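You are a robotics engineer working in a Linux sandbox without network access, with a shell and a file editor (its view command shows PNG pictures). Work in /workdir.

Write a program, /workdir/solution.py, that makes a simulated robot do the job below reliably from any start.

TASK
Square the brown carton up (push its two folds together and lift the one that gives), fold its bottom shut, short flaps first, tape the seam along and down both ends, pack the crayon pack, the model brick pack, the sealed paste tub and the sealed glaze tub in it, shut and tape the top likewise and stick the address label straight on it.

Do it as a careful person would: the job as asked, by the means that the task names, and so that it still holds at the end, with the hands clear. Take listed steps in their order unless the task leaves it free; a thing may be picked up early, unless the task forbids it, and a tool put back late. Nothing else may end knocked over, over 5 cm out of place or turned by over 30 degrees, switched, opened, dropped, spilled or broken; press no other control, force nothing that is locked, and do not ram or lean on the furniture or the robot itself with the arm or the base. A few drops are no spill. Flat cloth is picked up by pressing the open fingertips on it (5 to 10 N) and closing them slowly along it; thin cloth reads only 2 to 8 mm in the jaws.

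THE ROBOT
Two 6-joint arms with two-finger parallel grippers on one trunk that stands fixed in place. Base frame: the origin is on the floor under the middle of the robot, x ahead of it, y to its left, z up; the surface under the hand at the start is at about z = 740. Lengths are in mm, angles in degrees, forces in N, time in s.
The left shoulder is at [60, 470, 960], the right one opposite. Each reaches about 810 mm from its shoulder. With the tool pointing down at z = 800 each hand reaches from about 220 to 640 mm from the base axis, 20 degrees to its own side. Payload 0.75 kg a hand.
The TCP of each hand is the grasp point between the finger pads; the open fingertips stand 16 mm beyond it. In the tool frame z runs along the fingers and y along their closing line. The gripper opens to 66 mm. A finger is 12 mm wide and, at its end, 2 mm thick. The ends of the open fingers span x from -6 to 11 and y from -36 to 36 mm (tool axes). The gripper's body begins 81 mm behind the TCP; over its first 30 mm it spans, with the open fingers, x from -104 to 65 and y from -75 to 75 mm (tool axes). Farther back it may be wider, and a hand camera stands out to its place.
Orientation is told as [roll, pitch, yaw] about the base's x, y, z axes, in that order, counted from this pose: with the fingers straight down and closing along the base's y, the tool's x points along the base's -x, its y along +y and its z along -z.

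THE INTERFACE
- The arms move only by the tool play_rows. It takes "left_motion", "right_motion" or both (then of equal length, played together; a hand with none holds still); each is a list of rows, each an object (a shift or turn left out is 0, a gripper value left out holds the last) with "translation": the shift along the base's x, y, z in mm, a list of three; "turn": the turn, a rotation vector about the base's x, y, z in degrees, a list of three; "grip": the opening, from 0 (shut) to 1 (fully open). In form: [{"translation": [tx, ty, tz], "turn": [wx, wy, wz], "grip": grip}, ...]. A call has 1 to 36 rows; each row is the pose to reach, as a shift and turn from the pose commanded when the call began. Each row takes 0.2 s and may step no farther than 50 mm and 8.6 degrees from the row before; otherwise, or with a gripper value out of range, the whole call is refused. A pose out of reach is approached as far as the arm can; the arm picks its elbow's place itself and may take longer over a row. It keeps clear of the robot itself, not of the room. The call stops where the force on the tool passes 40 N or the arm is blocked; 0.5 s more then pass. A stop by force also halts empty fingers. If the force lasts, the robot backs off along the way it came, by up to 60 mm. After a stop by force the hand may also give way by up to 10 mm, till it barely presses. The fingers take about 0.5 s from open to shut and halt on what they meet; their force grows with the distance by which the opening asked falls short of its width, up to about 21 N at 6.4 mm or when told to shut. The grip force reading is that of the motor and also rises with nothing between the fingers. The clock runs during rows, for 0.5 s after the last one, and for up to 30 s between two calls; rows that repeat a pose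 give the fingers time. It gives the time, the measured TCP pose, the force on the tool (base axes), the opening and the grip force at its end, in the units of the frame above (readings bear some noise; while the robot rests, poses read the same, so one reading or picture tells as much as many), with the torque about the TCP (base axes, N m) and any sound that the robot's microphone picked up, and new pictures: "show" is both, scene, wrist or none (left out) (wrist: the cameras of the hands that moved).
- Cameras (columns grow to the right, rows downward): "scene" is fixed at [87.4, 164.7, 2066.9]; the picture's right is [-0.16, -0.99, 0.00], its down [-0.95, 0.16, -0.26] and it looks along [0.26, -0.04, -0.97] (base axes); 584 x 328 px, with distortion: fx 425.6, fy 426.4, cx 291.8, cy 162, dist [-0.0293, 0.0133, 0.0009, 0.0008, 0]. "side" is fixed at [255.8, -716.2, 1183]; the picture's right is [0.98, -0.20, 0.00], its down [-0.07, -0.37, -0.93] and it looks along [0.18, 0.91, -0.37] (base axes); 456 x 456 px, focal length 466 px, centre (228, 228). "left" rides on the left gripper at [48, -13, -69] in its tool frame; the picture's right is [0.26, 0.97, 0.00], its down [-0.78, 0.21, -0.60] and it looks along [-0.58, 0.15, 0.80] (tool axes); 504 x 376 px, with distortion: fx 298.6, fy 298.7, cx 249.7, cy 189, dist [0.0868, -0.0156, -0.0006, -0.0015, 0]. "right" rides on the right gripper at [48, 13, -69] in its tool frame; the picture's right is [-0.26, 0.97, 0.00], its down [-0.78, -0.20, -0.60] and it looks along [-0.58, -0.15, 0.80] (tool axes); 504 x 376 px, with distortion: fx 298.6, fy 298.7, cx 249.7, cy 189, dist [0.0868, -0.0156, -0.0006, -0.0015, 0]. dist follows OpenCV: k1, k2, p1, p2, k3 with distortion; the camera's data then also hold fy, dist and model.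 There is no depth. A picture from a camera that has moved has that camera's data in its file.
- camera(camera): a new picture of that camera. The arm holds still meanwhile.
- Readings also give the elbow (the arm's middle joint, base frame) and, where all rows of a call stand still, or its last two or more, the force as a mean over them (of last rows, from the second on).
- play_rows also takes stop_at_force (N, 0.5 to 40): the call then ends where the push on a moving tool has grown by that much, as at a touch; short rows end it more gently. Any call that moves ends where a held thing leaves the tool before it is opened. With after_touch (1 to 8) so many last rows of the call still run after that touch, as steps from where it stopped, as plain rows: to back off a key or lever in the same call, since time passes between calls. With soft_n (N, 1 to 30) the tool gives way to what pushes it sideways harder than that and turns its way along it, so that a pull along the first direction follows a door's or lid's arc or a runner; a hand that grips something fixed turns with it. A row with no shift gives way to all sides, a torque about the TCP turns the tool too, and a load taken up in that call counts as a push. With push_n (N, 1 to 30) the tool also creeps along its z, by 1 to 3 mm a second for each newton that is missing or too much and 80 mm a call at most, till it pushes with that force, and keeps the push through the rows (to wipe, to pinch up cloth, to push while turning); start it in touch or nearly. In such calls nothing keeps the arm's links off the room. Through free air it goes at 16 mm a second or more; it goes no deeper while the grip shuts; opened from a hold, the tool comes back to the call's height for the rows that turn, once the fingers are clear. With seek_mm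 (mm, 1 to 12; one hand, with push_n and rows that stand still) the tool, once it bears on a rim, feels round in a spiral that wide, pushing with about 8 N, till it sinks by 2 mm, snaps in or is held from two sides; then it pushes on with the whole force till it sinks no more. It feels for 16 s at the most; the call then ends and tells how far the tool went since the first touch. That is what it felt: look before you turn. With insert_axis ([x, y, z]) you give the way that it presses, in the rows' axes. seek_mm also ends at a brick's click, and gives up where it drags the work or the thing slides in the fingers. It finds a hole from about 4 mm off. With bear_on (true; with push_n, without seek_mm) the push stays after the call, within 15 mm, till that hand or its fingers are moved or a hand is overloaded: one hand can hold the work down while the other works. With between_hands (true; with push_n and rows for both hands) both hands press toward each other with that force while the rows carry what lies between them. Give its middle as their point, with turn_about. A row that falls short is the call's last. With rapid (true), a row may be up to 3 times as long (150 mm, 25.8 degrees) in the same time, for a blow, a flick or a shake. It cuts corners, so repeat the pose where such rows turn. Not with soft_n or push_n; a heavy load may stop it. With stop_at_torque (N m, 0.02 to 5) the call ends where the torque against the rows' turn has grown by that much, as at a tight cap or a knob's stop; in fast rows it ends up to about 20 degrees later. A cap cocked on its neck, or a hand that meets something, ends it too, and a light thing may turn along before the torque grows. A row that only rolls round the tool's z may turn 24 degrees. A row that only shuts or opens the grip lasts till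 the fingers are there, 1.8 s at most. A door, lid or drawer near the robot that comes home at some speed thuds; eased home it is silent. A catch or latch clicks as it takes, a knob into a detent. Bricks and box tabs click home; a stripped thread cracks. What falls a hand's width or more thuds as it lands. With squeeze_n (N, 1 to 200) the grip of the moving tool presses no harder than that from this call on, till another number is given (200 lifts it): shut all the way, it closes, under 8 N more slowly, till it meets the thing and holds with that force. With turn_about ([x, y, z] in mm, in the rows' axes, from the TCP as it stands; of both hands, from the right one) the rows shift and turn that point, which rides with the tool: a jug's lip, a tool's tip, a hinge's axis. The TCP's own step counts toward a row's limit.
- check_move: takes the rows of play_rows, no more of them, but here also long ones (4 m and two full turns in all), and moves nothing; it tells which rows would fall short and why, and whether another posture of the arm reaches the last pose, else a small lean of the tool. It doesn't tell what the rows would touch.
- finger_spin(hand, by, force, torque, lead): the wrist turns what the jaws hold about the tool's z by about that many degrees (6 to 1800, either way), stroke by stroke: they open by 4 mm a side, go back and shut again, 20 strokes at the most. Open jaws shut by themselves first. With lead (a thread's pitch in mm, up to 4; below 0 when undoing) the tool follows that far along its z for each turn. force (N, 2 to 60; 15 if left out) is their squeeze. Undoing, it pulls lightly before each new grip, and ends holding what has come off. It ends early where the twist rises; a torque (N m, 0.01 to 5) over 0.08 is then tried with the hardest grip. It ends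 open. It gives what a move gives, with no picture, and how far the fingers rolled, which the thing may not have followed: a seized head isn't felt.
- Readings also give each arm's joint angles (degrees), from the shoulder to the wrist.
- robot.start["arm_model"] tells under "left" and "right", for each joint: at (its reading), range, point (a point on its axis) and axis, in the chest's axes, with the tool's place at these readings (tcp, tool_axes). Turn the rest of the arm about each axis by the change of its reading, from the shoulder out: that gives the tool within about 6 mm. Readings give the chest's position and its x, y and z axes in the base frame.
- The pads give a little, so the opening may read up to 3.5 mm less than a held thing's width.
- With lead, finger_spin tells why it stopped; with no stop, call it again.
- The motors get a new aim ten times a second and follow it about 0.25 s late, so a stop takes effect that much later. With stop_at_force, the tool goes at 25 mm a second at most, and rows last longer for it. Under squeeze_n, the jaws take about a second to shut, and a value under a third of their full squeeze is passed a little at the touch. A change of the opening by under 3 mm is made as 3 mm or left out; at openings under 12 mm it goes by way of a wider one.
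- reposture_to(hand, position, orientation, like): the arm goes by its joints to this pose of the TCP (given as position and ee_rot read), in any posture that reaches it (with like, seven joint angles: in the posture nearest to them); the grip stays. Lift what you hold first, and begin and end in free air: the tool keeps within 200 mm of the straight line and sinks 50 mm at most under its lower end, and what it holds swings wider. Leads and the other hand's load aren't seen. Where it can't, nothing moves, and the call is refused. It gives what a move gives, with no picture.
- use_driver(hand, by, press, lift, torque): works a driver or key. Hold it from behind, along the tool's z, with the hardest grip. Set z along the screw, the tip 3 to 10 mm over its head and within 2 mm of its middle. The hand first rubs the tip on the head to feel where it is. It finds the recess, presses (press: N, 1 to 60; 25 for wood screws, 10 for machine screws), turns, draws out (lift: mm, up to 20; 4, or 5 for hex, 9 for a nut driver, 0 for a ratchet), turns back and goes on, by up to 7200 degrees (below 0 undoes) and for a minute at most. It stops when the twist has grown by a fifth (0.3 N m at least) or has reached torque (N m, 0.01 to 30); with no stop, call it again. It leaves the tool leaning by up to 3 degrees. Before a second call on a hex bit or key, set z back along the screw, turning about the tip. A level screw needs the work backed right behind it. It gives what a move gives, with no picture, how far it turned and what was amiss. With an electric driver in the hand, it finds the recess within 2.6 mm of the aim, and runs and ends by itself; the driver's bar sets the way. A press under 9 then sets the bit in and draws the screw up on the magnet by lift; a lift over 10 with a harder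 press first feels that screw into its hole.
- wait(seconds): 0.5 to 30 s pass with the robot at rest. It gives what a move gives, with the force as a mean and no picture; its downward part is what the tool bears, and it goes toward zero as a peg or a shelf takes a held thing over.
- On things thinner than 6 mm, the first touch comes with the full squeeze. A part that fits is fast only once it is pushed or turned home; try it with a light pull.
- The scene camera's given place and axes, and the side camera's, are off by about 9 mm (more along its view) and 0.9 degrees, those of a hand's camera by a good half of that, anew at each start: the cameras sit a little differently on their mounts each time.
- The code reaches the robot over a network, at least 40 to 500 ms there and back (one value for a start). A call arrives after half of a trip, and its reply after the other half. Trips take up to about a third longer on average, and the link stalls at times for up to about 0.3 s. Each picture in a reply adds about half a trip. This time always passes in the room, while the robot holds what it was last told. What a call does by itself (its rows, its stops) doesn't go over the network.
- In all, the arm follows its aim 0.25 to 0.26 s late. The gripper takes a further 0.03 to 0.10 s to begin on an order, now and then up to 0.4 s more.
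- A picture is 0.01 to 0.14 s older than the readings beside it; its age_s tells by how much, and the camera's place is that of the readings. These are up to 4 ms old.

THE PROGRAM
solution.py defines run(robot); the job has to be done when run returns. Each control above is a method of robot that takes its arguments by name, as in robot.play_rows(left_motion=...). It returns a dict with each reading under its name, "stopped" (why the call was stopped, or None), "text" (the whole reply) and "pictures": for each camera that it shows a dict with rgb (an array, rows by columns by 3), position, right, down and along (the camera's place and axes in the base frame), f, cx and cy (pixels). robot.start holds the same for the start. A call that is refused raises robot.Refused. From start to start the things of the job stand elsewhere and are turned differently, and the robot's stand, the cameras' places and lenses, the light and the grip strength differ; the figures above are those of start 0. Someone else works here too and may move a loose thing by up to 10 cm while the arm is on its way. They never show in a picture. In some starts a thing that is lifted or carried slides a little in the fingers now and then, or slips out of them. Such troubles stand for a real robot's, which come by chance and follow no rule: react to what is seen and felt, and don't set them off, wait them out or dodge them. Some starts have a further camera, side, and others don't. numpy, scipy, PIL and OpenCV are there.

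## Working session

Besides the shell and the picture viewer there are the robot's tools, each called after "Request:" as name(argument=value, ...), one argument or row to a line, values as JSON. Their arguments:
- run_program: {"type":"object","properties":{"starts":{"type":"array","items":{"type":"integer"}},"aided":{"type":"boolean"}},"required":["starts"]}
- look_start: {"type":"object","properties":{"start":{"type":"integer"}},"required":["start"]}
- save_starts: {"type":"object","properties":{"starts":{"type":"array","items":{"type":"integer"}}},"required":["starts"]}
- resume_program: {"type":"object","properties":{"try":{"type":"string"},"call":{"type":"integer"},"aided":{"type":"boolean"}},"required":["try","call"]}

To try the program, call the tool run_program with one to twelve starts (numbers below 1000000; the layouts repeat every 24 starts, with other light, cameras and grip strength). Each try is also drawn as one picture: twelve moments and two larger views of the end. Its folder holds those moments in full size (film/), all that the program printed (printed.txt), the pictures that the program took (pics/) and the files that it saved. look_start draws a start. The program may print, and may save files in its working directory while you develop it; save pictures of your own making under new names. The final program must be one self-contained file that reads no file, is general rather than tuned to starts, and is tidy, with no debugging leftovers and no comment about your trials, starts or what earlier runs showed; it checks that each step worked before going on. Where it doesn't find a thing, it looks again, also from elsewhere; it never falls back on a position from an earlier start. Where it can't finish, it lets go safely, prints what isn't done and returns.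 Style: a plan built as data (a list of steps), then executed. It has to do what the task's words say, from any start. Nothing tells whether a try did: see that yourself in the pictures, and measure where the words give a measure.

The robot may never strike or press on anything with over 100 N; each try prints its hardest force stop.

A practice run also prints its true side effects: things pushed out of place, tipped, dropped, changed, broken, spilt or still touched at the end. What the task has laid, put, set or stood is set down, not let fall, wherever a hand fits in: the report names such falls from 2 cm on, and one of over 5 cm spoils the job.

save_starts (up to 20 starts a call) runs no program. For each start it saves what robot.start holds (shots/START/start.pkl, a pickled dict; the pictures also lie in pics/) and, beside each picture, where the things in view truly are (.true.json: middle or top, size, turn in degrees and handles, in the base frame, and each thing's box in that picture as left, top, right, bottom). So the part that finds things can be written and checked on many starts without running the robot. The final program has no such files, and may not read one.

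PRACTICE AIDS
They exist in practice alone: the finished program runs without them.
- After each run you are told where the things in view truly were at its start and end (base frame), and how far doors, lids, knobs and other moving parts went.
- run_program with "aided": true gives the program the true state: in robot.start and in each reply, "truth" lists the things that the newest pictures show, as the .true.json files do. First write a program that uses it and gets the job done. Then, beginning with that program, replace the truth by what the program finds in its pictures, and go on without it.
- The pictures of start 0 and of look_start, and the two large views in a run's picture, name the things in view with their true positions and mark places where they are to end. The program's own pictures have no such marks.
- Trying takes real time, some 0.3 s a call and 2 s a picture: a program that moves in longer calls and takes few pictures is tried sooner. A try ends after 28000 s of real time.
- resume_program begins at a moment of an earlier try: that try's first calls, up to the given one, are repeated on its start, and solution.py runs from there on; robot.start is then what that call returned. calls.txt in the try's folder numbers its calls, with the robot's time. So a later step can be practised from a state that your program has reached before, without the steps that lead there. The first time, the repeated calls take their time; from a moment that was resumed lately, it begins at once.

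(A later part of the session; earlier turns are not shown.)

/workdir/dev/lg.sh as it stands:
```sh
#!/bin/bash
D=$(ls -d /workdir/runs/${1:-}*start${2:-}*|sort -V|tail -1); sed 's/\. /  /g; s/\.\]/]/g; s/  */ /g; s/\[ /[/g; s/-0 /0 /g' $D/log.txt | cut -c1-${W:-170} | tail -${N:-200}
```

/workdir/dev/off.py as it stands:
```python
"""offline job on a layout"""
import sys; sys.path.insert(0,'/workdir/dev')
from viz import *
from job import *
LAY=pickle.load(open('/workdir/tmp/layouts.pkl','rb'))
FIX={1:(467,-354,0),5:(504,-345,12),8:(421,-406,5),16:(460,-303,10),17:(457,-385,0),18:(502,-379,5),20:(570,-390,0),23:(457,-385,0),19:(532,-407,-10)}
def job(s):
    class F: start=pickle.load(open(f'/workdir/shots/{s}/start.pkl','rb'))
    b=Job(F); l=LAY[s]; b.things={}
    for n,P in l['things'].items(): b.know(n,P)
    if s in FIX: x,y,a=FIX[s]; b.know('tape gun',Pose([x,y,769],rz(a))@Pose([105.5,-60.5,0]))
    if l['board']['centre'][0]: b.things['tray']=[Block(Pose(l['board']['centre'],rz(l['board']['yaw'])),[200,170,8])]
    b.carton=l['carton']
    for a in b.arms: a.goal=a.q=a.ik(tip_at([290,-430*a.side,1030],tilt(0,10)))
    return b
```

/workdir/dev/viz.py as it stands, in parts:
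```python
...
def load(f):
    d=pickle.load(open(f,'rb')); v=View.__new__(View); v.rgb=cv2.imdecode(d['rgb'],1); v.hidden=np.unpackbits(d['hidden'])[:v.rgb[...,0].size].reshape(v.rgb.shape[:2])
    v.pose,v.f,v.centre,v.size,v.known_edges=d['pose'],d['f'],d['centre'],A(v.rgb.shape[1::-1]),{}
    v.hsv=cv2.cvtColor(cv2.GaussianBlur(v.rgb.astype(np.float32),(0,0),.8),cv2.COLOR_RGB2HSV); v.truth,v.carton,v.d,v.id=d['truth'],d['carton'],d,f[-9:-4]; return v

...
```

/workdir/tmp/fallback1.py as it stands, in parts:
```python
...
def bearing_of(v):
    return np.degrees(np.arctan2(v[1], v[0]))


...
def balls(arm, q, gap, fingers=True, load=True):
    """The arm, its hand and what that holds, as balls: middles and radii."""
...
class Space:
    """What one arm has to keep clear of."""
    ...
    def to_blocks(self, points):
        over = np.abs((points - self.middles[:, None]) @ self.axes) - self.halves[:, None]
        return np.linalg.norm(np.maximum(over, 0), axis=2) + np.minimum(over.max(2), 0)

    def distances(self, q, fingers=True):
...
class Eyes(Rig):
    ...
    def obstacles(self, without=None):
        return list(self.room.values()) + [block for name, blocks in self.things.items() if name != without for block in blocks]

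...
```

```bash
cd /workdir; ls runs | tail -20; cat dev/sol.sh; cat dev/st.sh dev/sum.sh; sed -n 1,200p dev/harness.py
```

```text
106_start106
107_start217
107_start218
107_start219
107_start221
107_start222
107_start224
107_start225
107_start226
108_start217
108_start218
108_start219
108_start226
109_start228
109_start229
109_start230
110_start229
110_start231
110_start233
110_start234
#!/bin/bash
# sol.sh last [state-run next]
cd /workdir; ST=None
if [ -n "$2" ]; then F=$(ls runs/$2/s$(printf %02d $3)_*.pkl | tail -1); ST="'/workdir/$F'"; echo $F; fi
cat > solution.py <<EE
import sys; sys.path.insert(0,'/workdir/dev')
from harness import *
def run(robot): drive(robot,$ST,$1,[$4],'$5'.split(),${P:-6})
EE
#!/bin/bash
# st.sh run start from to : the log between step numbers
W=${W:-150} N=9999 /workdir/dev/lg.sh $1 $2 | awk -v a=$3 -v b=${4:-$3} '/^[0-9]+ [a-z_]+ /{k=$1} k>=a&&k<=b' | grep -vE "TEXT [0-9]+ (taken|stops so)|misfits|camera|^ (left|right) \[|STOP.*left the tool" | sed 's/ \[0 0 0 0\]$//; s/\[0 0 0\] //; s/ err \[[^]]*\]/ e/'
#!/bin/bash
# sum.sh run [pattern]: the noteworthy lines of each start
for D in $(ls -d /workdir/runs/$1*start*); do s=${D##*start}; echo "== $s"
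W=${W:-170} N=9999 /workdir/dev/lg.sh $1 $s | awk '/^[0-9]+ [a-z_]+ /{k=$1} {print k":"$0}' | grep -vE "STOP.*left the tool" | grep -E "FAILED|leant|STOP|BAD|MOVED|REFUSED${2:+|$2}" | sed 's/: */:/; s/Failed(//; s/ err \[/ e[/'; done
"""logging wrapper for production classes"""
import resource,sys,os,pickle,time,traceback; sys.path[:0]=['/workdir/src','/workdir/dev']
import viz; from viz import *
from plan import *
LOG=open('log.txt','a',buffering=1)
TRACE=[None]
def fmt(w):
    if isinstance(w,(float,np.floating)): return '%.2f'%w if abs(w)<10 else '%.1f'%w
    return str(w)
def say(*w): print(re.sub(r'np.float64\(([^)]*)\)',r'\1',' '.join(map(fmt,w))),file=LOG)
class Counted:
    def __init__(s,robot,n=0): s.robot,s.n,s.start,s.Refused=robot,n,robot.start,robot.Refused
    def __getattr__(s,k):
        f=getattr(s.robot,k)
        def g(*a,**kw):
            try: r=f(*a,**kw)
            except s.Refused as e: say('    REFUSED',k,e); raise
            s.n+=1
            if r.get('stopped'): say('    STOP',s.n,r['stopped'][:150])
            for l in r['text'].splitlines():
                if l.startswith('heard') and not TRACE[0]: say('    ',s.n,l[:80])
                elif not re.match('left_|right_|time|chest|truth|heard|stopped|(left|right) joints allow|force stops|stops so far|picture|taken',l) and l.strip(): say('    TEXT',s.n,l[:150])
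            return r
        return g
def like(t,c):
    """truth carton t, named like c"""
    best=None
    for k in(t,t.turned_over()):
        sw={'front':'back','back':'front','left':'right','right':'left'}
        for m in(k,Carton(k.pose@Pose(R=rz(180)),k.opening,{(sw[w],e):a for (w,e),a in k.flaps.items()})):
            d=m.pose.apart(c.pose)[1]
            if best is None or d<best[0]: best=(d,m)
    return best[1]
class Dev(Job):
    def __init__(s,robot):
        s.tr={}; s.now={}; s.shots=0; s.G=None; s.tc=None; s.recent={}; super().__init__(Counted(robot))
    def play(s,tracks,*a,**k):
        g={m:m.goal for m in tracks}; super().play(tracks,*a,**k)
        for m in tracks:
            if m.pose.apart(m.target)[0]>14: say('    OFF',s.robot.n,m.name,(m.pose.p-m.target.p).round(),m.goal.round())
        with open('track.txt','a') as f:
            for m in tracks: print(s.robot.n,int(m.side),int(bool(m.holds)),*np.r_[m.goal,m.q-m.goal,m.drift,m.trim,m.sag(m.goal,m.force),m.goal-g[m],m.force].round(3),file=f)
    def note(s,*w): say('   ',*w)
    def read(s,r):
        super().read(r)
    def picture(s,c):
        r=s.robot.camera(camera=c); s.read(r) if 'left_position' in r else 0
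        s.now={t['name']:t for t in r.get('truth') or []}
        for k,n in NAMES.items():
            if n in s.now and n in s.tr and k not in [a.holds for a in s.arms] and k not in s.grips and np.linalg.norm(A(s.now[n]['centre'])-s.tr[n]['centre'])>8: say('    MOVED',s.robot.n,k,s.tr[n]['centre'],s.now[n]['centre'],s.now[n]['yaw']-s.tr[n]['yaw'])
        s.tr.update(s.now); s.recent.update(s.now); s.shots+=1; return r['pictures'][c]
    def keep(s,v,c):
        v.id='%04d%s'%(s.robot.n,c[0]); v.truth=s.now
        pickle.dump(dict(rgb=cv2.imencode('.png',v.rgb)[1],hidden=np.packbits(v.hidden),pose=v.pose,f=v.f,centre=v.centre,truth=s.now,carton=s.carton,G=s.G,places=s.places,grip=dict(s.grips),L=(s.L.pose,s.L.gap),R=(s.R.pose,s.R.gap)),open('v%s.pkl'%v.id,'wb')); return v
    def view(s,arm): return s.keep(super().view(arm),arm.name)
    def overview(s): return s.keep(super().overview(),'scene')
    def true(s,c):
        t=true_carton(s.recent,s.tc)
        if t is None or s.G is None: return None
        s.tc=t; return like(t.at(s.G@t.pose),c)
    def camera_error(s,v,sp):
        e=super().camera_error(v,sp); say('    camera',e.p,turn_of(e.R)); return e
    def calibrate(s):
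        super().calibrate(); t=s.tr.get('brown carton')
        if t: t=lying(Pose([*t['centre'][:2],TABLE],rz(wrap(t['yaw']+90,180))),2); s.G=s.carton.pose@t.pose.inv(); say('    gauge',offset_of(s.carton.pose,t.pose))
        for a in s.arms: say('   ',a.name,a.error,a.mount.p)
    def carton_views(s,aside):
        s.recent={}; s.views=super().carton_views(aside); return s.views
    def judge(s,c,fit):
        t=s.true(c); ok=super().judge(c,fit); T=lambda k:A([k.flaps[w,'top'] for w in WALLS]).round()
        say('    carton',s.views[0].id,c.pose.p.round(),'%.0f'%bearing_of(c.pose.R[:,0]),'open %.0f'%c.opening,T(c),'share %.2f/%d'%(fit.share,fit.found),'' if ok else 'BAD',*(['err',offset_of(c.pose,t.pose),'%.0f'%(c.opening-t.opening),T(t)] if t else []))
        return ok
    def thing(s,tag,n,P):
        t=s.tr.get(NAMES[n]); e=offset_of(P,s.G@true_pose(n,t))[[0,1,3,2]] if t and s.G else ''
        if t and s.G: e[3]=wrap(e[3],THINGS[n].period)
        say('   ',tag,n,s.robot.n,P.p.round(),'err',e); return P
    def find(s,n): return s.thing('find',n,super().find(n))
    def confirm(s,n,arm): return s.thing('confirm',n,super().confirm(n,arm))
    def label_slip(s,v):
        P,f=super().label_slip(v); say('    slip',v.id,f.x,'%.2f/%d'%(f.share,f.found)); return P,f
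    def see_in_carton(s,n):
        P=super().see_in_carton(n); t=s.tr.get(NAMES[n]); say('    in carton',s.robot.n,P and P.p.round(),*([s.carton.pose.inv()(s.G(t['centre'])).round(),t.get('tilt')] if t and s.G else [])); return P
    def check_hold(s,a,w):
        if a.holds in ITEMS:
            s.view(a); t=s.now.get(NAMES[a.holds]); H=a.pose@s.grips[a.holds].inv()
            say('    hold',s.robot.n,a.gap,*([H.inv()(s.G(t['centre'])).round(),t.get('tilt')] if t and s.G else []))
        super().check_hold(a,w)
    def step(s,name,*args):
        k=next((i for i in range(FIRST[s.stage],len(STEPS)) if STEPS[i]==(name,*args) and i>=s.next),None) if name not in('recover','clear_hands') else None
        if name=='recover': s.next=FIRST[s.stage]; s.skip=0
        if k is not None and k<s.skip: s.next=k+1; return
        if k is not None and k>s.last: raise KeyboardInterrupt
        u=resource.getrusage(0); say(k,name,*args,'@%d'%s.robot.n,'%dMB %ds'%(u.ru_maxrss/1024,u.ru_utime+u.ru_stime)); TRACE[:]=[k in s.trace,*s.cams]
        try: super().step(name,*args)
        except Exception as e:
            say('FAILED @%d'%s.robot.n,repr(e)[:200],*['%s:%d'%(f.name,f.lineno) for f in traceback.extract_tb(e.__traceback__)[2:]]); s.overview()
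            s.fails+=1
            if s.fails>s.patience: raise KeyboardInterrupt
            raise
        if k is not None:
            s.next=k+1; r,s.robot,s.views,s.reply=s.robot,s.robot.n,None,None; pickle.dump(s,open('s%02d_%d.pkl'%(s.next,r.n),'wb')); s.robot=r
    def gun_grip(s,guess):
        g,f=super().gun_grip(guess); t=s.tr.get('red tape gun'); P=s.R.pose@g.inv()
        say('    grip',s.robot.n,'pitch %.1f'%turn_of(g.R@(DOWN@rz(180)).T)[1],'roll %.1f'%turn_of(g.R@(DOWN@rz(180)).T)[0],g.p-GUN_GRIP.p,'share %.2f/%d'%(f.share,f.found),*(['err',(P([-141.5,50.5,0])-s.G(t['centre']))@s.carton.pose.R,(P([-235.5,33.5,0])-s.G(t['handles'][0]))@s.carton.pose.R] if t and s.G else [])); return g,f
    def perform(s,frame,moves):
        if not TRACE[0]: return super().perform(frame,moves)
        for m in moves:
            super().perform(frame,[m]); snd=s.sounds; s.recent={}; v=s.overview() if TRACE[0]!='side' else None
            for c in TRACE[1:]:
                if c=='side': cv2.imwrite('side%04d.png'%s.robot.n,s.picture('side')['rgb'][:,:,::-1])
                else: s.view(s.L if c=='left' else s.R)
            t=s.true(s.carton); F=s.carton.pose; s.sounds=snd
            hands=['%s%s%s g%.0f'%(a.name[0],str(F.inv()(a.target([2.8,0,16])).round()).replace('.',''),str(((a.pose([2.8,0,16])-a.target([2.8,0,16]))@F.R).round()).replace('.',''),a.gap) for k,a in enumerate(s.arms) if m.poses[k]]
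            g=s.recent.get('red tape gun')
            if g and t and s.R.holds:
                T=(s.G.inv()@t.pose).inv(); c,h=T(g['centre']),T(g['handles'][0]); d=c-h; le=np.degrees(np.arctan2(-d[0],-d[2]))-10.25; st=np.degrees(np.arcsin(d[1]/95.5))
                Rg=ry(le)@np.column_stack([-Z,-X,Y]); ro=c+Rg@[141.5,-50.5,0]+[0,d[1]*1.4,-TOP]; W=F.inv()@s.R.target@s.grips['tape gun'].inv(); M=F.inv()@s.R.pose@s.grips['tape gun'].inv(); lean=lambda P:np.degrees(np.arctan2(-P.R[0,0],-P.R[2,0]))
                hands=['want',(W.p-TOP*Z).round(),'%.0f'%lean(W),'read',(M.p-TOP*Z).round(),'%.0f'%lean(M),'true',ro.round(),'%.0f st%.0f g%.1f'%(le,st,s.R.gap),snd[6:]]
            say('     .',s.robot.n,*hands,*(['c',F.inv()(t.pose.p).round(),turn_of(F.R.T@t.pose.R).round(),'%.0f'%t.opening,A([t.flaps[w,'top'] for w in WALLS]).round()] if t else []))
STEPS=[st for g in PLAN for st in g.steps]
FIRST=list(np.cumsum([0]+[len(g.steps) for g in PLAN]))
import plan as _plan
_ach=_plan.achieve
def achieve(job,stage):
    job.stage=next(i for i,g in enumerate(PLAN) if g is stage); job.next=FIRST[job.stage]; return _ach(job,stage)
_plan.achieve=achieve
def drive(robot,state=None,last=99,trace=(),cams=(),patience=6):
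    if state:
        b=pickle.load(open(state,'rb')); n=b.robot; b.robot=Counted(robot,n); b.read(robot.start); b.room={**ROOM,'leaflet':b.room['leaflet']}; d=Dev(robot); b.__dict__={**d.__dict__,**b.__dict__}; [setattr(a,'__dict__',{**e.__dict__,**a.__dict__}) for a,e in zip(b.arms,d.arms)]
    else: b=Dev(robot); b.next=b.stage=0
    b.stage=max(i for i,f in enumerate(FIRST) if f<=b.next)
    b.skip,b.next,b.last,b.trace,b.cams,b.fails,b.patience=b.next,FIRST[b.stage],last,trace,cams,0,patience
    try: carry_out(b,PLAN[b.stage:])
    except KeyboardInterrupt: pass
    return b
```

```bash
cd /workdir; cat dev/dry.py dev/dryall.sh; ls runs/110_start229 | head -50; grep -n "turn_over" -A40 runs/110_start229/printed.txt | cut -c1-220 | head -90
```

```text
"""dry run on a layout: a perfect robot, no pictures"""
import sys; sys.path.insert(0,'/workdir/dev')
from off import *
import off,plan,traceback
class Rb:
    class Refused(Exception): pass
    def wait(s,**k): pass
class Dry(Job):
    def play(s,tracks,grips=None,hold=0,forces=None,**k):
        for a,t in tracks.items():
            a.goal=a.q=t[-1]
            if forces and a in forces: a.force=forces[a]
            if grips and a in grips: a.gap=max(grips[a],s.width) if grips[a]==0 else grips[a]
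        for a,t in tracks.items():
            sp=Space(a,s.obstacles(),balls(s.other(a),s.other(a).goal,s.other(a).gap)); d=sp.distances(t[-1],False); 
            if d.min()<s.worst[0]: s.worst=(d.min(),a.name[0]+str([f.lineno for f in traceback.extract_stack() if f.filename.endswith('job.py')][0]),(['tilt']*(a.holds=='tape gun')+list(ROOM)+[n for n,b in s.things.items() for _ in b]+['arm'])[d.argmin()])
        s.calls+=1; s.sounds=''
    def sync(s,a,q,f=None): a.goal=a.q=q
    def pause(s,t): pass
    def view(s,a): pass
    def overview(s): pass
    def calibrate(s): pass
    def note(s,*a): pass
    def tape_cover(s,v,st): return [1]*len(st)
    def survey(s): s.push_leaflet_back()
    def find(s,n):
        P=s.places[n]; s.look(s.nearer(P.p),P(THINGS[n].middle),rise=50,distance=280); s.width={'tape gun':19.5,'label':0}.get(n,THINGS[n].size[1]-2); return P
    def confirm(s,n,a): return s.places[n]
    def see_carton(s,*a,**k): s.carton_views(0); s.width=0; return s.carton
    def fit_carton(s,v,g,*a):
        class F: found=g.opening; shown=0; share=1
        return g,F
    def see_in_carton(s,n): s.look(s.L,s.carton.pose.p,rise=88,distance=300); return Pose([*SPOTS[n][1:3],FLOOR+THINGS[n].size[2]/2],rz(SPOTS[n][3]))
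    def check_hold(s,*a): pass
    def perform_until(s,m,d): s.perform(s.carton.pose,m[:2] if len(m)==7 else m); return len(m)==7
    def check_label(s): pass
    def label_slip(s,v):
        class F: share=1
        return Pose(),F
    def gun_grip(s,g):
        class F: share=1
        return g,F
off.Job=Dry
if __name__=='__main__':
  import job as J,traceback
  ch=J.choose
  def choose(*a,**k):
    r=ch(*a,**k); notes.append('%s %.0f'%(r[0].round(),r[1])); return r
  J.choose=choose
  for s in map(int,sys.argv[1:]):
    b=off.job(s); b.robot=Rb(); b.calls=0; b.width=0; t0=time.time(); notes=[]
    if any(n not in b.places for n in THINGS): print(s,'incomplete'); continue
    for name,*args in [st for g in plan.PLAN for st in g.steps]:
        b.worst=(99,); 
        try: getattr(b,name)(*args)
        except Exception as e: notes.append('FAILED %s %r %s'%(name,e,['%s:%d'%(f.name,f.lineno) for f in traceback.extract_tb(e.__traceback__)[1:]])); break
        if b.worst[0]<4 and not(b.worst[2]=='table' and name in('pack','put_gun_back')): notes.append('%s:%.0f %s %s'%(name,b.worst[0],b.worst[1],b.worst[2]))
    print(s,'%.0fs %d'%(time.time()-t0,b.calls),' | '.join(dict.fromkeys(notes)),flush=True)
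#!/bin/bash
cd /workdir; L=(${@:-$(seq 0 23)}); H=$(( (${#L[@]}+1)/2 ))
OMP_NUM_THREADS=1 python3 dev/dry.py ${L[@]:0:$H} > tmp/dry_a.txt 2>&1 & OMP_NUM_THREADS=1 python3 dev/dry.py ${L[@]:$H} > tmp/dry_b.txt 2>&1; wait
cat tmp/dry_a.txt tmp/dry_b.txt | sed 's/\. /  /g; s/\.\]/]/g; s/  */ /g; s/\[ /[/g; s/ | put_back:-[0-9] r[0-9]* table//; s/ | stand_long_flaps:-3 l[0-9]* arm//; s/^\([0-9]*\) [0-9]*s [0-9]*/\1/' | cut -c1-330
calls.txt
film
film.png
log.txt
pics
printed.txt
s01_75.pkl
s02_83.pkl
s03_144.pkl
s04_191.pkl
s05_252.pkl
s06_252.pkl
s07_252.pkl
s08_252.pkl
s09_314.pkl
s10_314.pkl
s11_350.pkl
s12_368.pkl
s13_437.pkl
s14_445.pkl
s15_461.pkl
s16_461.pkl
solution.py
track.txt
v0008s.pkl
v0075s.pkl
v0076s.pkl
v0077s.pkl
v0080r.pkl
v0083r.pkl
v0086l.pkl
v0089r.pkl
v0090s.pkl
v0112l.pkl
v0116r.pkl
v0117s.pkl
v0139l.pkl
v0143r.pkl
v0144s.pkl
v0162s.pkl
v0163r.pkl
v0187l.pkl
v0190r.pkl
v0191s.pkl
v0208l.pkl
v0209s.pkl
v0236l.pkl
v0237s.pkl
v0247l.pkl
v0251r.pkl
1:turn_over: stopped in row 3 (left hand): the force on the tool passed its limit at 43 N (the readings are from after the stop); the commanded pose is now the measured one
2:turn_over: stopped in row 6 (left hand): the force on the tool passed its limit at 40 N (the readings are from after the stop); the commanded pose is now the measured one
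```

```bash
cd /workdir; W=210 dev/st.sh 110 229 16 | head -60; echo; W=210 dev/st.sh 110 233 16 | head -50
```

```text
16 turn_over @461 214MB 65s
 473 l[116 38 3][0 0 1] g50 r[-116 38 3]g50 c [-2 0 -0] [0 0 0] 92 [93 96 90 90]
 475 l[113 38 3][1 3 1] g50 r[-113 38 3][-1 -2 1] g50 c [-1 0 -0] [0 0 1] 92 [93 96 90 90]
 477 l[113 38 14][0 2 -1] g50 r[-113 38 14][-2 -2 1] g50 c [-2 0 11] [0 1 1] 92 [93 96 90 90]
 479 l[116 28 44][-1 3 1] g50 r[-109 33 40][-3 -1 -1] g50 c [0 -5 27] [16 -1 0] 92 [93 96 90 90]
 481 l[118 17 62][1 3 -0] g50 r[-106 28 55][-1 0 0] g50 c [4 -7 35] [30 -2 -1] 92 [93 96 90 90]
 483 l[121 5 66][1 4 -0] g50 r[-103 23 59][-1 0 0] g50 c [7 -8 31] [45 -3 -2] 92 [93 96 90 90]
 485 l[124 -7 57][1 4 -2] g50 r[-100 18 50][-1 0 2] g50 c [10 -7 17] [60 -3 -4] 92 [93 96 90 90]
 487 l[127 -18 35][2 5 -1] g50 r[-96 12 31][-1 -1 0] g50 c [13 -6 -6] [75 -5 -5] 92 [92 95 90 90]
 489 l[129 -28 1][1 3 -0] g50 r[-93 7 1][-2 -1 -1] g50 c [17 -4 -38] [89 -7 -6] 92 [92 95 90 90]
 491 l[129 -28 -11][1 3 0] g50 r[-93 7 -11][-2 -1 2] g50 c [16 -4 -48] [-90 6 -6] 88 [0 0 0 1]
 493 l[154 -32 -10][-1 1 2] g50 r[-118 11 -10][0 1 -1] g50 c [19 -1 -48] [90 -6 -6] 92 [92 95 90 90]
 carton 0499l [403 -109 818] 104 open 93 [90 90 90 90] share 0.87/574 e 0 [92 95 90 90]
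 519 l[116 38 -43][0 1 -3] g50 r[-116 38 -43][0 -1 -0] g50 c [-2 0 0] [0 0 -0] 92 [92 95 90 90]
 521 l[113 38 -43][2 1 0] g50 r[-113 38 -43][0 -1 -1] g50 c [-3 0 1] [0 -1 -0] 92 [92 95 90 90]
 523 l[113 49 -43][1 3 0] g50 r[-113 49 -43][-1 -2 1] g50 c [-2 11 2] [0 -1 1] 92 [92 95 90 90]
 525 l[130 74 -32][0 3 1] g50 r[-95 70 -37][-2 -1 0] g50 c [14 24 -0] [15 -2 2] 92 [92 95 90 90]
 527 l[148 88 -19][0 4 2] g50 r[-77 81 -31][-2 -1 0] g50 c [33 30 -4] [30 -4 3] 92 [91 94 90 90]
 529 l[165 90 -6][1 2 0] g50 r[-59 82 -25][-1 -2 -1] g50 c [53 26 -12] [44 -5 4] 92 [91 94 90 90]
 531 l[182 80 7][1 1 1] g50 r[-41 73 -20][-1 -1 0] g50 c [71 18 -16] [59 -6 5] 92 [91 94 90 90]
 533 l[199 59 19][2 1 -1] g50 r[-23 55 -14][0 0 -2] g50 c [90 3 -24] [74 -7 6] 92 [90 94 90 90]
 535 l[217 28 31][0 8 -4] g50 r[-5 28 -7][-5 0 1] g50 c [106 -13 -27] [87 -5 7] 92 [90 94 90 90]
 STOP 536 stopped in row 3 (left hand): the force on the tool passed its limit at 43 N (the readings are from after the stop); the commanded pose is now the mea
FAILED @538 Stopped('stopped in row 3 (left hand): the force on the tool passed its limit at 43 N (the readings are from after the stop); the commanded pose is now the measured one') turn_over:455 do:84 perform
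None recover @539 214MB 75s
 carton 0553l [405 -17 818] 94 open 90 [90 90 90 90] share 0.35/207 e -3 [90 94 90 90]
 carton 0561l [394 -29 817] 94 open 81 [90 90 90 90] share 0.29/197 e -12 [90 94 90 90]
16 turn_over @565 215MB 84s
 577 l[116 38 -43][-1 1 1] g50 r[-116 38 -43][0 0 -0] g50 c [1 -25 -36] [90 -1 1] 92 [90 93 90 90]
 579 l[113 38 -43][0 1 1] g50 r[-113 38 -43][-2 0 1] g50 c [0 -25 -35] [90 -1 1] 92 [90 93 90 90]
 581 l[113 55 -43][-1 1 2] g50 r[-113 55 -43][-3 1 -0] g50 c [-1 -9 -35] [90 -2 1] 92 [90 93 90 90]
 583 l[117 75 -37][-1 0 -1] g50 r[-108 75 -37][-2 0 -0] g50 c [4 10 -47] [-74 0 -1] 88 [3 1 0 1]
 585 l[121 85 -31][-1 -1 -0] g50 r[-104 85 -30][-2 0 -1] g50 c [8 24 -57] [-60 0 -1] 88 [3 1 0 1]
 587 l[126 84 -24][-1 0 -1] g50 r[-100 84 -24][-2 1 -2] g50 c [13 34 -66] [-45 0 -1] 88 [3 1 0 1]
 589 l[130 74 -17][-1 1 -0] g50 r[-95 74 -17][-2 1 -1] g50 c [17 36 -70] [-30 0 -1] 88 [3 1 0 1]
 591 l[134 56 -11][-1 1 -1] g50 r[-91 56 -10][-2 1 -1] g50 c [21 32 -72] [-16 0 -1] 88 [4 1 0 1]
 STOP 592 stopped in row 6 (left hand): the force on the tool passed its limit at 40 N (the readings are from after the stop); the commanded pose is now the mea
FAILED @594 Stopped('stopped in row 6 (left hand): the force on the tool passed its limit at 40 N (the readings are from after the stop); the commanded pose is now the measured one') turn_over:455 do:84 perform
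None recover @595 215MB 90s
 carton 0609l [436 -1 818] 97 open 88 [90 90 90 90] share 0.60/408 e 0 [2 1 0 1]
 carton 0617l [437 0 818] 97 open 88 [90 90 90 90] share 0.68/451 e 0 [2 1 0 1]
16 turn_over @621 215MB 91s
 633 l[116 38 -43][0 4 2] g50 r[-116 38 -43][0 0 -1] g50 c [1 0 -75] 88 [2 1 0 1]
 635 l[113 38 -43][0 4 1] g50 r[-113 38 -43][-3 0 2] g50 c [0 0 -74] [0 1 0] 88 [2 1 0 1]
 637 l[113 49 -43][-1 0 1] g50 r[-113 49 -43][-3 1 2] g50 c [-1 10 -74] [-1 1 -1] 88 [2 1 0 1]
 639 l[113 71 -44][0 2 -1] g50 r[-112 70 -45][-3 0 2] g50 c [0 40 -85] [14 1 -0] 88 [2 1 0 1]
 641 l[113 83 -44][0 3 -0] g50 r[-112 81 -47][-2 1 2] g50 c [1 65 -93] [29 1 1] 88 [2 1 0 1]
 643 l[114 84 -44][0 1 -1] g50 r[-111 82 -49][-2 -1 1] g50 c [2 77 -98] [45 0 1] 88 [2 1 0 1]
 645 l[114 75 -44][0 2 -0] g50 r[-111 73 -50][-2 0 1] g50 c [3 83 -98] [59 0 1] 88 [2 1 0 1]
 647 l[115 56 -44][-1 2 -0] g50 r[-110 55 -52][-2 0 1] g50 c [3 77 -96] [74 0 2] 88 [2 1 0 1]
 649 l[115 28 -44][1 13 1] g50 r[-110 28 -54][-2 2 -2] g50 c [4 63 -94] [81 1 3] 88 [2 1 0 1]
 STOP 650 stopped in row 3 (left hand): the force on the tool passed its limit at 44 N (the readings are from after the stop); the commanded pose is now the mea
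FAILED @652 Stopped('stopped in row 3 (left hand): the force on the tool passed its limit at 44 N (the readings are from after the stop); the commanded pose is now the measured one') turn_over:455 do:84 perform

16 turn_over @454 215MB 59s
 467 l[116 38 3][0 1 0] g50 r[-116 38 3][0 -1 1] g50 c [-1 0 -0] [0 0 1] 92 [93 97 90 90]
 469 l[113 38 3][1 3 0] g50 r[-113 38 3][-3 -1 2] g50 c [-2 0 0] [0 0 1] 92 [93 97 90 90]
 471 l[113 38 14][-1 1 -2] g50 r[-113 38 14][-4 -2 1] g50 c [-3 -1 10] [0 1 1] 92 [93 97 90 90]
 473 l[116 28 44][0 3 -1] g50 r[-109 33 40][-3 0 1] g50 c [0 -5 27] [15 -1 -0] 92 [93 97 90 90]
 475 l[118 16 62][0 3 -1] g50 r[-106 28 55][-3 -1 0] g50 c [2 -9 35] [30 -2 -1] 92 [93 97 90 90]
 477 l[121 5 66][1 3 1] g50 r[-103 22 59][-2 0 -1] g50 c [7 -9 32] [45 -4 -2] 92 [93 97 90 90]
 479 l[124 -7 57][1 4 -1] g50 r[-100 17 50][-2 0 -1] g50 c [10 -8 17] [60 -4 -3] 92 [92 97 90 90]
 481 l[126 -18 35][1 3 -1] g50 r[-97 12 31][-3 -1 -1] g50 c [12 -7 -7] [75 -5 -5] 92 [92 96 90 90]
 483 l[129 -29 1][1 3 -0] g50 r[-93 6 1][-3 -1 -1] g50 c [16 -5 -38] [89 -6 -6] 92 [92 96 90 90]
 485 l[129 -29 -11][1 4 1] g50 r[-93 6 -11][-3 -2 2] g49 c [16 -5 -48] [-90 6 -6] 88
 487 l[154 -33 -10][-1 1 1] g50 r[-118 10 -10][1 1 0] g50 c [19 -2 -48] [90 -6 -6] 92 [92 96 90 90]
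 carton 0493l [397 -105 818] 105 open 93 [90 90 90 90] share 0.78/454 e 0 [92 96 90 90]
 513 l[116 38 -43][1 0 -1] g50 r[-116 38 -43][0 1 1] g50 c [-2 0 1] [0 0 -0] 92 [92 96 90 90]
 515 l[113 38 -43][2 1 2] g50 r[-113 38 -43][-1 1 1] g50 c [-2 1 3] [0 -1 0] 92 [92 96 90 90]
 517 l[113 49 -43][1 1 3] g50 r[-113 49 -43][-2 0 1] g50 c [-3 11 3] [0 -1 0] 92 [92 96 90 90]
 519 l[129 75 -26][0 5 1] g50 r[-95 70 -33][-3 0 1] g50 c [15 26 4] [15 -2 3] 92 [91 96 90 90]
 521 l[146 90 -8][1 2 0] g50 r[-78 81 -24][-1 1 -1] g50 c [32 31 3] [30 -4 4] 92 [91 95 90 90]
 523 l[163 92 11][1 2 0] g50 r[-61 82 -14][-1 -1 -1] g50 c [52 28 2] [45 -5 6] 92 [91 95 90 90]
 525 l[179 82 29][1 1 -0] g50 r[-43 73 -5][-1 0 -0] g50 c [70 20 0] [59 -7 7] 92 [90 95 90 90]
 527 l[195 60 47][0 1 1] g50 r[-26 55 5][-2 -1 -1] g50 c [88 4 -0] [74 -8 9] 92 [90 94 90 90]
 529 l[211 28 65][1 1 -0] g50 r[-8 28 15][-2 0 0] g50 c [107 -16 1] [89 -10 9] 92 [90 94 90 90]
 STOP 530 stopped in row 4 (left hand): the force on the tool passed its limit at 41 N (the readings are from after the stop); the commanded pose is now the mea
FAILED @532 Stopped('stopped in row 4 (left hand): the force on the tool passed its limit at 41 N (the readings are from after the stop); the commanded pose is now the measured one') turn_over:455 do:84 perform
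None recover @533 216MB 69s
FAILED @538 Unreachable('no free way for the right arm') recover:597 clear_hands:590 park:97 travel:80 go:86 route:98
None recover @539 216MB 106s
 carton 0548l [418 10 817] 93 open 100 [90 90 90 90] share 0.37/186 e 7 [90 94 90 90]
 carton 0556l [412 -50 812] 92 open 114 [90 90 90 90] share 0.34/200 e 22 [90 94 90 90]
 carton 0563l [420 4 818] 94 open 91 [90 90 90 90] share 0.33/206 e -1 [90 94 90 90]
FAILED @567 Failed('the carton does not show as expected') recover:603 see_carton:137
```

View /workdir/runs/110_start229/film.png

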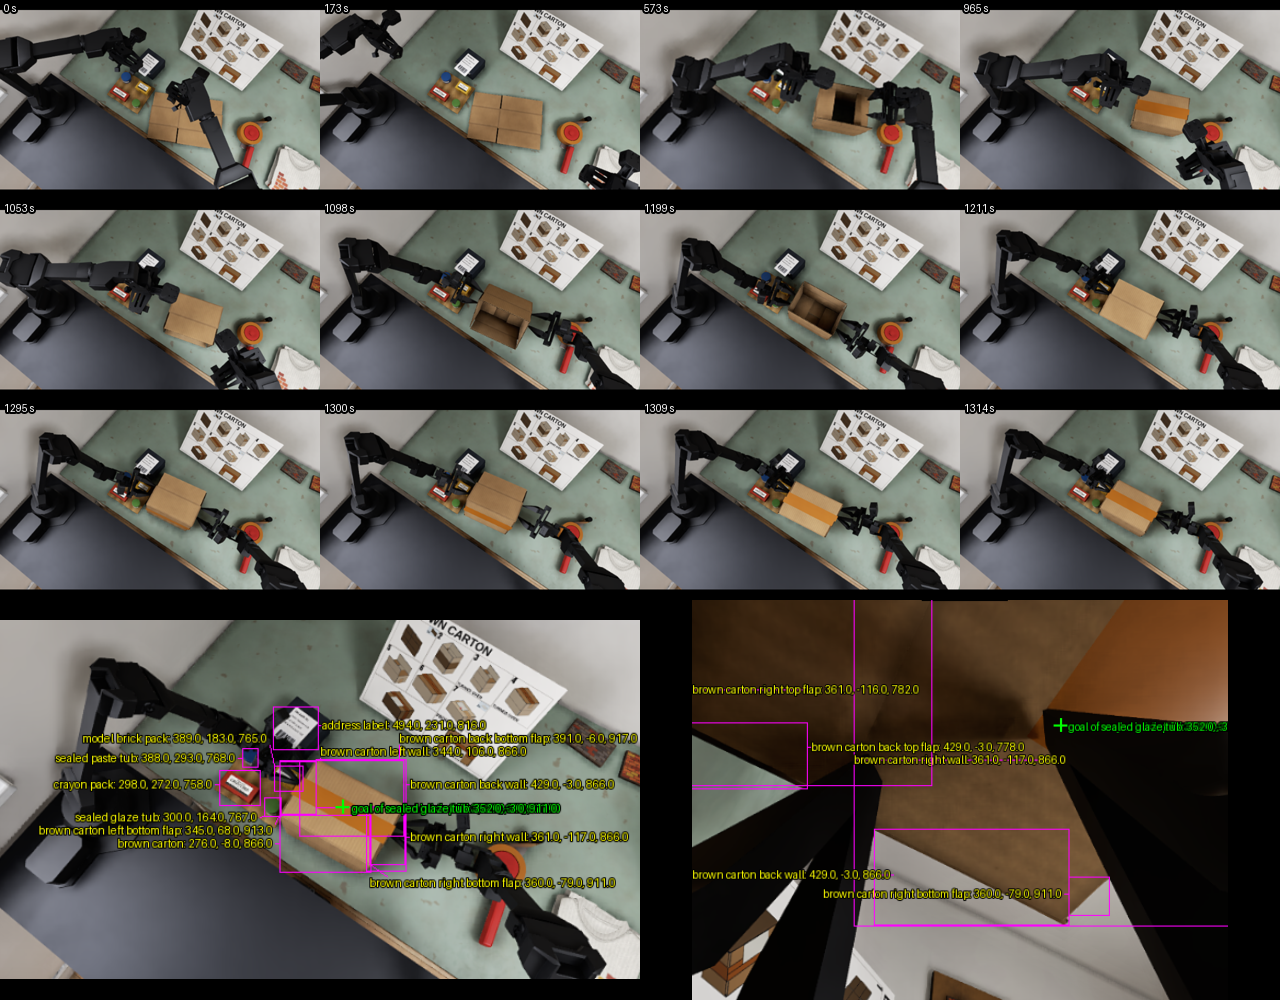

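```bash
cd /workdir; cat dev/off.py; cat > tmp/a1.py <<'E'
import sys; sys.path.insert(0,'/workdir/dev')
from harness import *
import glob
for run,calls in (('110_start229',(535,536,591,592,649,650)),('110_start233',(529,530))):
    b=pickle.load(open(glob.glob(f'runs/{run}/s16_*.pkl')[0],'rb'))
    print(run,{k:(v.p.round(),round(bearing_of(v.R[:,0]))) for k,v in b.places.items()}, b.tr['address label'], b.G.p)
    T=np.loadtxt(f'runs/{run}/track.txt')
    names=list(b.room)+[n for n,bl in b.things.items() for _ in bl]
    for r in T:
        if r[0] in calls and r[1]<0:
            q=r[3:9]; sp=Space(b.L,b.obstacles(),gap=50); d=sp.distances(q); k=np.argsort(d)[:3]
            pts,rad=balls(b.L,q,50); D=sp.to_blocks(pts)-rad; i=D[k[0]].argmin()
            print(r[0],q.round(),r[9:15].round(1),[(names[j],d[j].round()) for j in k],i,pts[i].round(),b.L.fk(q).p.round())
E
python3 tmp/a1.py; grep -h "^53[4-8] \|^53[4-8]:" runs/110_start229/calls.txt | cut -c1-300
```

```text
"""offline job on a layout"""
import sys; sys.path.insert(0,'/workdir/dev')
from viz import *
from job import *
LAY=pickle.load(open('/workdir/tmp/layouts.pkl','rb'))
FIX={1:(467,-354,0),5:(504,-345,12),8:(421,-406,5),16:(460,-303,10),17:(457,-385,0),18:(502,-379,5),20:(570,-390,0),23:(457,-385,0),19:(532,-407,-10)}
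def job(s):
    class F: start=pickle.load(open(f'/workdir/shots/{s}/start.pkl','rb'))
    b=Job(F); l=LAY[s]; b.things={}
    for n,P in l['things'].items(): b.know(n,P)
    if s in FIX: x,y,a=FIX[s]; b.know('tape gun',Pose([x,y,769],rz(a))@Pose([105.5,-60.5,0]))
    if l['board']['centre'][0]: b.things['tray']=[Block(Pose(l['board']['centre'],rz(l['board']['yaw'])),[200,170,8])]
    b.carton=l['carton']
    for a in b.arms: a.goal=a.q=a.ik(tip_at([290,-430*a.side,1030],tilt(0,10)))
    return b
110_start229 {'crayon pack': (array([297., 272., 758.]), 91), 'model brick pack': (array([390., 185., 765.]), 90), 'paste tub': (array([386., 292., 768.]), 0), 'glaze tub': (array([298., 164., 767.]), 0), 'tape gun': (array([ 598., -434.,  769.]), 9), 'label': (array([492., 232., 815.]), -6)} {'name': 'address label', 'centre': [494.0, 231.0, 815.0], 'size': [76.0, 114.0, 0.0], 'yaw': -96.0, 'tilt': 0, 'foot_top_z': [814.0, 816.0]} [-0.7  3.  -0. ]
110_start233 {'crayon pack': (array([442., 273., 758.]), 89), 'model brick pack': (array([352., 365., 765.]), 89), 'paste tub': (array([349., 253., 768.]), 0), 'glaze tub': (array([439., 380., 767.]), 0), 'tape gun': (array([ 569., -436.,  769.]), 1), 'label': (array([528., 253., 815.]), 1)} {'name': 'address label', 'centre': [529.0, 245.0, 815.0], 'size': [76.0, 114.0, 0.0], 'yaw': -90.0, 'tilt': 0, 'foot_top_z': [814.0, 816.0]} [ 1.7  2.4 -0. ]
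534 1104.1 s play_rows
535 1104.2 s camera
536 1105.5 s play_rows
537 1106.3 s reposture_to
538 1107.2 s reposture_to
```

```bash
cd /workdir; sed -i 's/(535,536,591,592,649,650)/(532,534,536,588,590,646,648)/; s/(529,530)/(526,528)/; s/print(run,.*/print(run)/' tmp/a1.py; python3 tmp/a1.py; cat runs/110_start229/printed.txt | cut -c1-200
```

```text
110_start229
532.0 [ 28.  33. 120. -66. -68.  58.] [-0.  -0.4  0.5  0.1  0.2 -0.2] [('label', np.float64(45.0)), ('model brick pack', np.float64(50.0)), ('glaze tub', np.float64(53.0))] 6 [422. 206. 867.] [373. 105. 882.]
534.0 [ 24.  41. 116. -71. -75.  70.] [ 0.2 -1.1  0.6 -0.2 -0.6 -2.2] [('label', np.float64(15.0)), ('model brick pack', np.float64(21.0)), ('paste tub', np.float64(37.0))] 6 [426. 223. 819.] [381. 124. 850.]
588.0 [ 28.  29. 123. -66. -68.  43.] [ 0.1 -0.1 -0.3 -0.4  0.2 -0.6] [('model brick pack', np.float64(59.0)), ('glaze tub', np.float64(64.0)), ('label', np.float64(71.0))] 8 [358. 203. 859.] [367. 115. 896.]
590.0 [ 26.  34. 120. -69. -71.  58.] [ 0.1 -0.  -0.3 -0.6 -0.  -0.8] [('label', np.float64(38.0)), ('model brick pack', np.float64(43.0)), ('glaze tub', np.float64(52.0))] 6 [426. 219. 860.] [374. 120. 877.]
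646.0 [ 25.  34. 119. -70. -71.  58.] [ 0.1 -0.2  0.   0.1 -0.1 -0.6] [('label', np.float64(37.0)), ('model brick pack', np.float64(44.0)), ('glaze tub', np.float64(58.0))] 6 [431. 224. 862.] [380. 124. 879.]
648.0 [ 24.  41. 116. -71. -75.  70.] [-0.4 -1.6  0.3 -0.4 -0.9 -1.7] [('label', np.float64(15.0)), ('model brick pack', np.float64(21.0)), ('paste tub', np.float64(37.0))] 6 [426. 223. 819.] [381. 124. 850.]
110_start233
526.0 [ 26.  35. 114. -71. -68.  57.] [ 0.  -0.2  0.2  0.3  0.3 -0.2] [('paste tub', np.float64(50.0)), ('label', np.float64(56.0)), ('crayon pack', np.float64(77.0))] 8 [376. 200. 850.] [394. 112. 884.]
528.0 [ 21.  43. 108. -76. -76.  69.] [ 0.  -0.4  0.5  0.2  0.3 -0.5] [('paste tub', np.float64(15.0)), ('label', np.float64(21.0)), ('crayon pack', np.float64(34.0))] 8 [385. 220. 819.] [408. 132. 850.]
turn_over: stopped in row 3 (left hand): the force on the tool passed its limit at 43 N (the readings are from after the stop); the commanded pose is now the measured one
turn_over: stopped in row 6 (left hand): the force on the tool passed its limit at 40 N (the readings are from after the stop); the commanded pose is now the measured one
```

```bash
cd /workdir; ls runs/110_start229/film runs/110_start233/film; ls runs/110_start229/pics | tail -5; cat dev/sv.py; sed -n 1,60p dev/viz.py
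```

```text
runs/110_start229/film:
00_0s.png
01_173s.png
02_573s.png
03_965s.png
04_1053s.png
05_1098s.png
06_1199s.png
07_1211s.png
08_1295s.png
09_1300s.png
10_1309s.png
11_1314s.png

runs/110_start233/film:
00_0s.png
01_110s.png
02_262s.png
03_546s.png
04_769s.png
05_1123s.png
06_1138s.png
07_1184s.png
08_1230s.png
09_1241s.png
10_1327s.png
11_1360s.png
695_scene.png
697_scene.json
697_scene.png
701_scene.json
701_scene.png
"""sv.py run cols scale ids... : show saved views"""
import sys; sys.path.insert(0,'/workdir/dev')
from viz import *
import eyes
D=sorted(glob.glob('/workdir/runs/%s*'%sys.argv[1]))[0] if '_' not in sys.argv[1] else '/workdir/runs/'+sys.argv[1]
T=[]
for i in sys.argv[4:]:
  for f in sorted(glob.glob(D+'/v*%s*.pkl'%i.rjust(4,'0'))):
    v=load(f); im=v.rgb[:,:,::-1].copy(); im=np.ascontiguousarray(im[::-1,::-1]) if v.id[-1]!='s' else im; cv2.putText(im,v.id,(4,14),0,.5,(0,255,255),1); T.append(im)
sheet(T,int(sys.argv[2]),float(sys.argv[3]))
import sys; sys.path.insert(0,'/workdir/src')
from things import *
import pickle,glob,time
np.set_printoptions(suppress=True,linewidth=200,precision=1)
def draw(edges,lines,blocks=(),text='',flip=False,k=1,pts=True,im=None):
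    v=edges.view; im=v.rgb[:,:,::-1].copy(); im[v.hidden>0]=im[v.hidden>0]//2+[60,0,0]
    im=cv2.resize(im,None,fx=k,fy=k,interpolation=cv2.INTER_CUBIC); S=lambda p:np.rint((p+.5)*k-.5).astype(int)
    if pts:
        p=S(edges.points[1:]).clip(0,A(im.shape[1::-1])-1); im[p[:,1],p[:,0]]=(255,255,255)
    n,s,nm=dots_on(v,lines,list(blocks)); px=v.project(spots(lines,n,s)); d=edges.misses(px,nm)[1]
    for p,e in zip(S(px),d): cv2.circle(im,(int(p[0]),int(p[1])),1,(0,255,0) if e<1.5 else (255,0,255),-1)
    if flip: im=np.ascontiguousarray(im[::-1,::-1])
    cv2.putText(im,text,(4,14),0,.5,(0,255,255),1); return im
def sheet(tiles,cols,scale=1,name='/workdir/m.png'):
    h=max(t.shape[0] for t in tiles); w=max(t.shape[1] for t in tiles); W=np.zeros((h*-(-len(tiles)//cols),w*cols,3),np.uint8)
    for i,t in enumerate(tiles): W[i//cols*h:i//cols*h+t.shape[0],i%cols*w:i%cols*w+t.shape[1]]=t
    cv2.imwrite(name,cv2.resize(W,None,fx=scale,fy=scale,interpolation=cv2.INTER_AREA))
def mount0(h):
    s=1 if h=='left' else -1
    al=unit([-0.5765,0.152*s,0.8028]); return Pose([48.1,-12.8*s,-69.7],axes(al,np.cross(al,[0.2556*s,0.9668,0])))
HAND_LENS=dict(f=298.6,fy=298.7,cx=249.7,cy=189.0,dist=[0.0868,-0.0156,-0.0006,-0.0015,0])
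def true_carton(now,prev=None):
    obs=[]; c=Carton(Pose(),90,prev.flaps if prev else None); c.opening=prev.opening if prev else 90
    for n,t in now.items():
        w=n.split()[2:]
        if not n.startswith('brown carton') or 'now' not in t: continue
        if w[1]=='wall': c.opening=180-t['now'] if w[0]=='back' else t['now']; obs.append((w[0],None,t))
        else: c.flaps[w[0],w[1]]=t['now']; obs.append((w[0],w[1],t))
    if len(obs)<2: return None
    def pts():
        return A([p for w,e,t in obs for F in [c.flap(w,e) if e else c.wall(w)] for p in ([F([0,0,38]),F.p] if e else [F([0,1.65,0])])])
    P=pts(); Q=A([p for w,e,t in obs for p in ([t['centre'],t['pivot']] if e else [t['centre']])],float)
    if len(P)<3: return None
    R=Rotation.align_vectors(Q-Q.mean(0),P-P.mean(0))[0].as_matrix(); c.pose=Pose(Q.mean(0)-R@P.mean(0),R); c.rms=np.abs(pts()-Q).max(); c.seen={(w,e) for w,e,t in obs}; return c
def load(f):
    d=pickle.load(open(f,'rb')); v=View.__new__(View); v.rgb=cv2.imdecode(d['rgb'],1); v.hidden=np.unpackbits(d['hidden'])[:v.rgb[...,0].size].reshape(v.rgb.shape[:2])
    v.pose,v.f,v.centre,v.size,v.known_edges=d['pose'],d['f'],d['centre'],A(v.rgb.shape[1::-1]),{}
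    v.hsv=cv2.cvtColor(cv2.GaussianBlur(v.rgb.astype(np.float32),(0,0),.8),cv2.COLOR_RGB2HSV); v.truth,v.carton,v.d,v.id=d['truth'],d['carton'],d,f[-9:-4]; return v

NAMES={'crayon pack':'crayon pack','model brick pack':'model brick pack','paste tub':'sealed paste tub','glaze tub':'sealed glaze tub','tape gun':'red tape gun','label':'address label'}
def true_pose(n,t):
    P=Pose(t['centre'],rz(t['yaw']+(90 if n=='label' else 0)))
    return P@Pose([141.5,-50.5,0]) if n=='tape gun' else P
def draw_body(v,B,P,flip=True,text='',k=1):
    im=v.rgb[:,:,::-1].copy(); im[v.hidden>0]=im[v.hidden>0]//2+[60,0,0]; im=cv2.resize(im,None,fx=k,fy=k,interpolation=cv2.INTER_CUBIC)
    for tint,pts in B.parts:
        L=outline(v,P(pts)); n,s,nm=dots_on(v,L,[]); px=v.project(spots(L,n,s)); d=v.edges(tint).misses(px,nm)[1]
        for p,e in zip(np.rint((px+.5)*k-.5),d): cv2.circle(im,(int(p[0]),int(p[1])),1,(0,255,0) if e<1.5 else (255,0,255),-1)
    if flip: im=np.ascontiguousarray(im[::-1,::-1])
    cv2.putText(im,text,(4,14),0,.5,(0,255,255),1); return im
```

```bash
cd /workdir; ls runs/110_start229/v05[2-4]* runs/110_start229/v065*; python3 - <<'E'
import cv2,json,numpy as np
a=cv2.imread('runs/110_start229/film/11_1314s.png'); print(a.shape)
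b=cv2.imread('runs/110_start229/pics/701_scene.png')
cv2.imwrite('m.png',np.vstack([cv2.resize(b[60:220,100:340],None,fx=4,fy=4,interpolation=cv2.INTER_CUBIC)]))
E
ls runs/110_start229/pics | grep -c side; ls runs/110_start233/pics | grep -c side; ls shots/13 shots/17 shots/13/pics 2>/dev/null
```

```text
runs/110_start229/v0521s.pkl
runs/110_start229/v0523s.pkl
runs/110_start229/v0525s.pkl
runs/110_start229/v0527s.pkl
runs/110_start229/v0529s.pkl
runs/110_start229/v0531s.pkl
runs/110_start229/v0533s.pkl
runs/110_start229/v0535s.pkl
runs/110_start229/v0539s.pkl
runs/110_start229/v0653s.pkl
(400, 640, 3)
2
2
shots/13:
pics
start.pkl

shots/13/pics:
000_left.json
000_left.png
000_left.true.json
000_right.json
000_right.png
000_right.true.json
000_scene.json
000_scene.png
000_scene.true.json
000_side.json
000_side.png
000_side.true.json

shots/17:
pics
start.pkl
```

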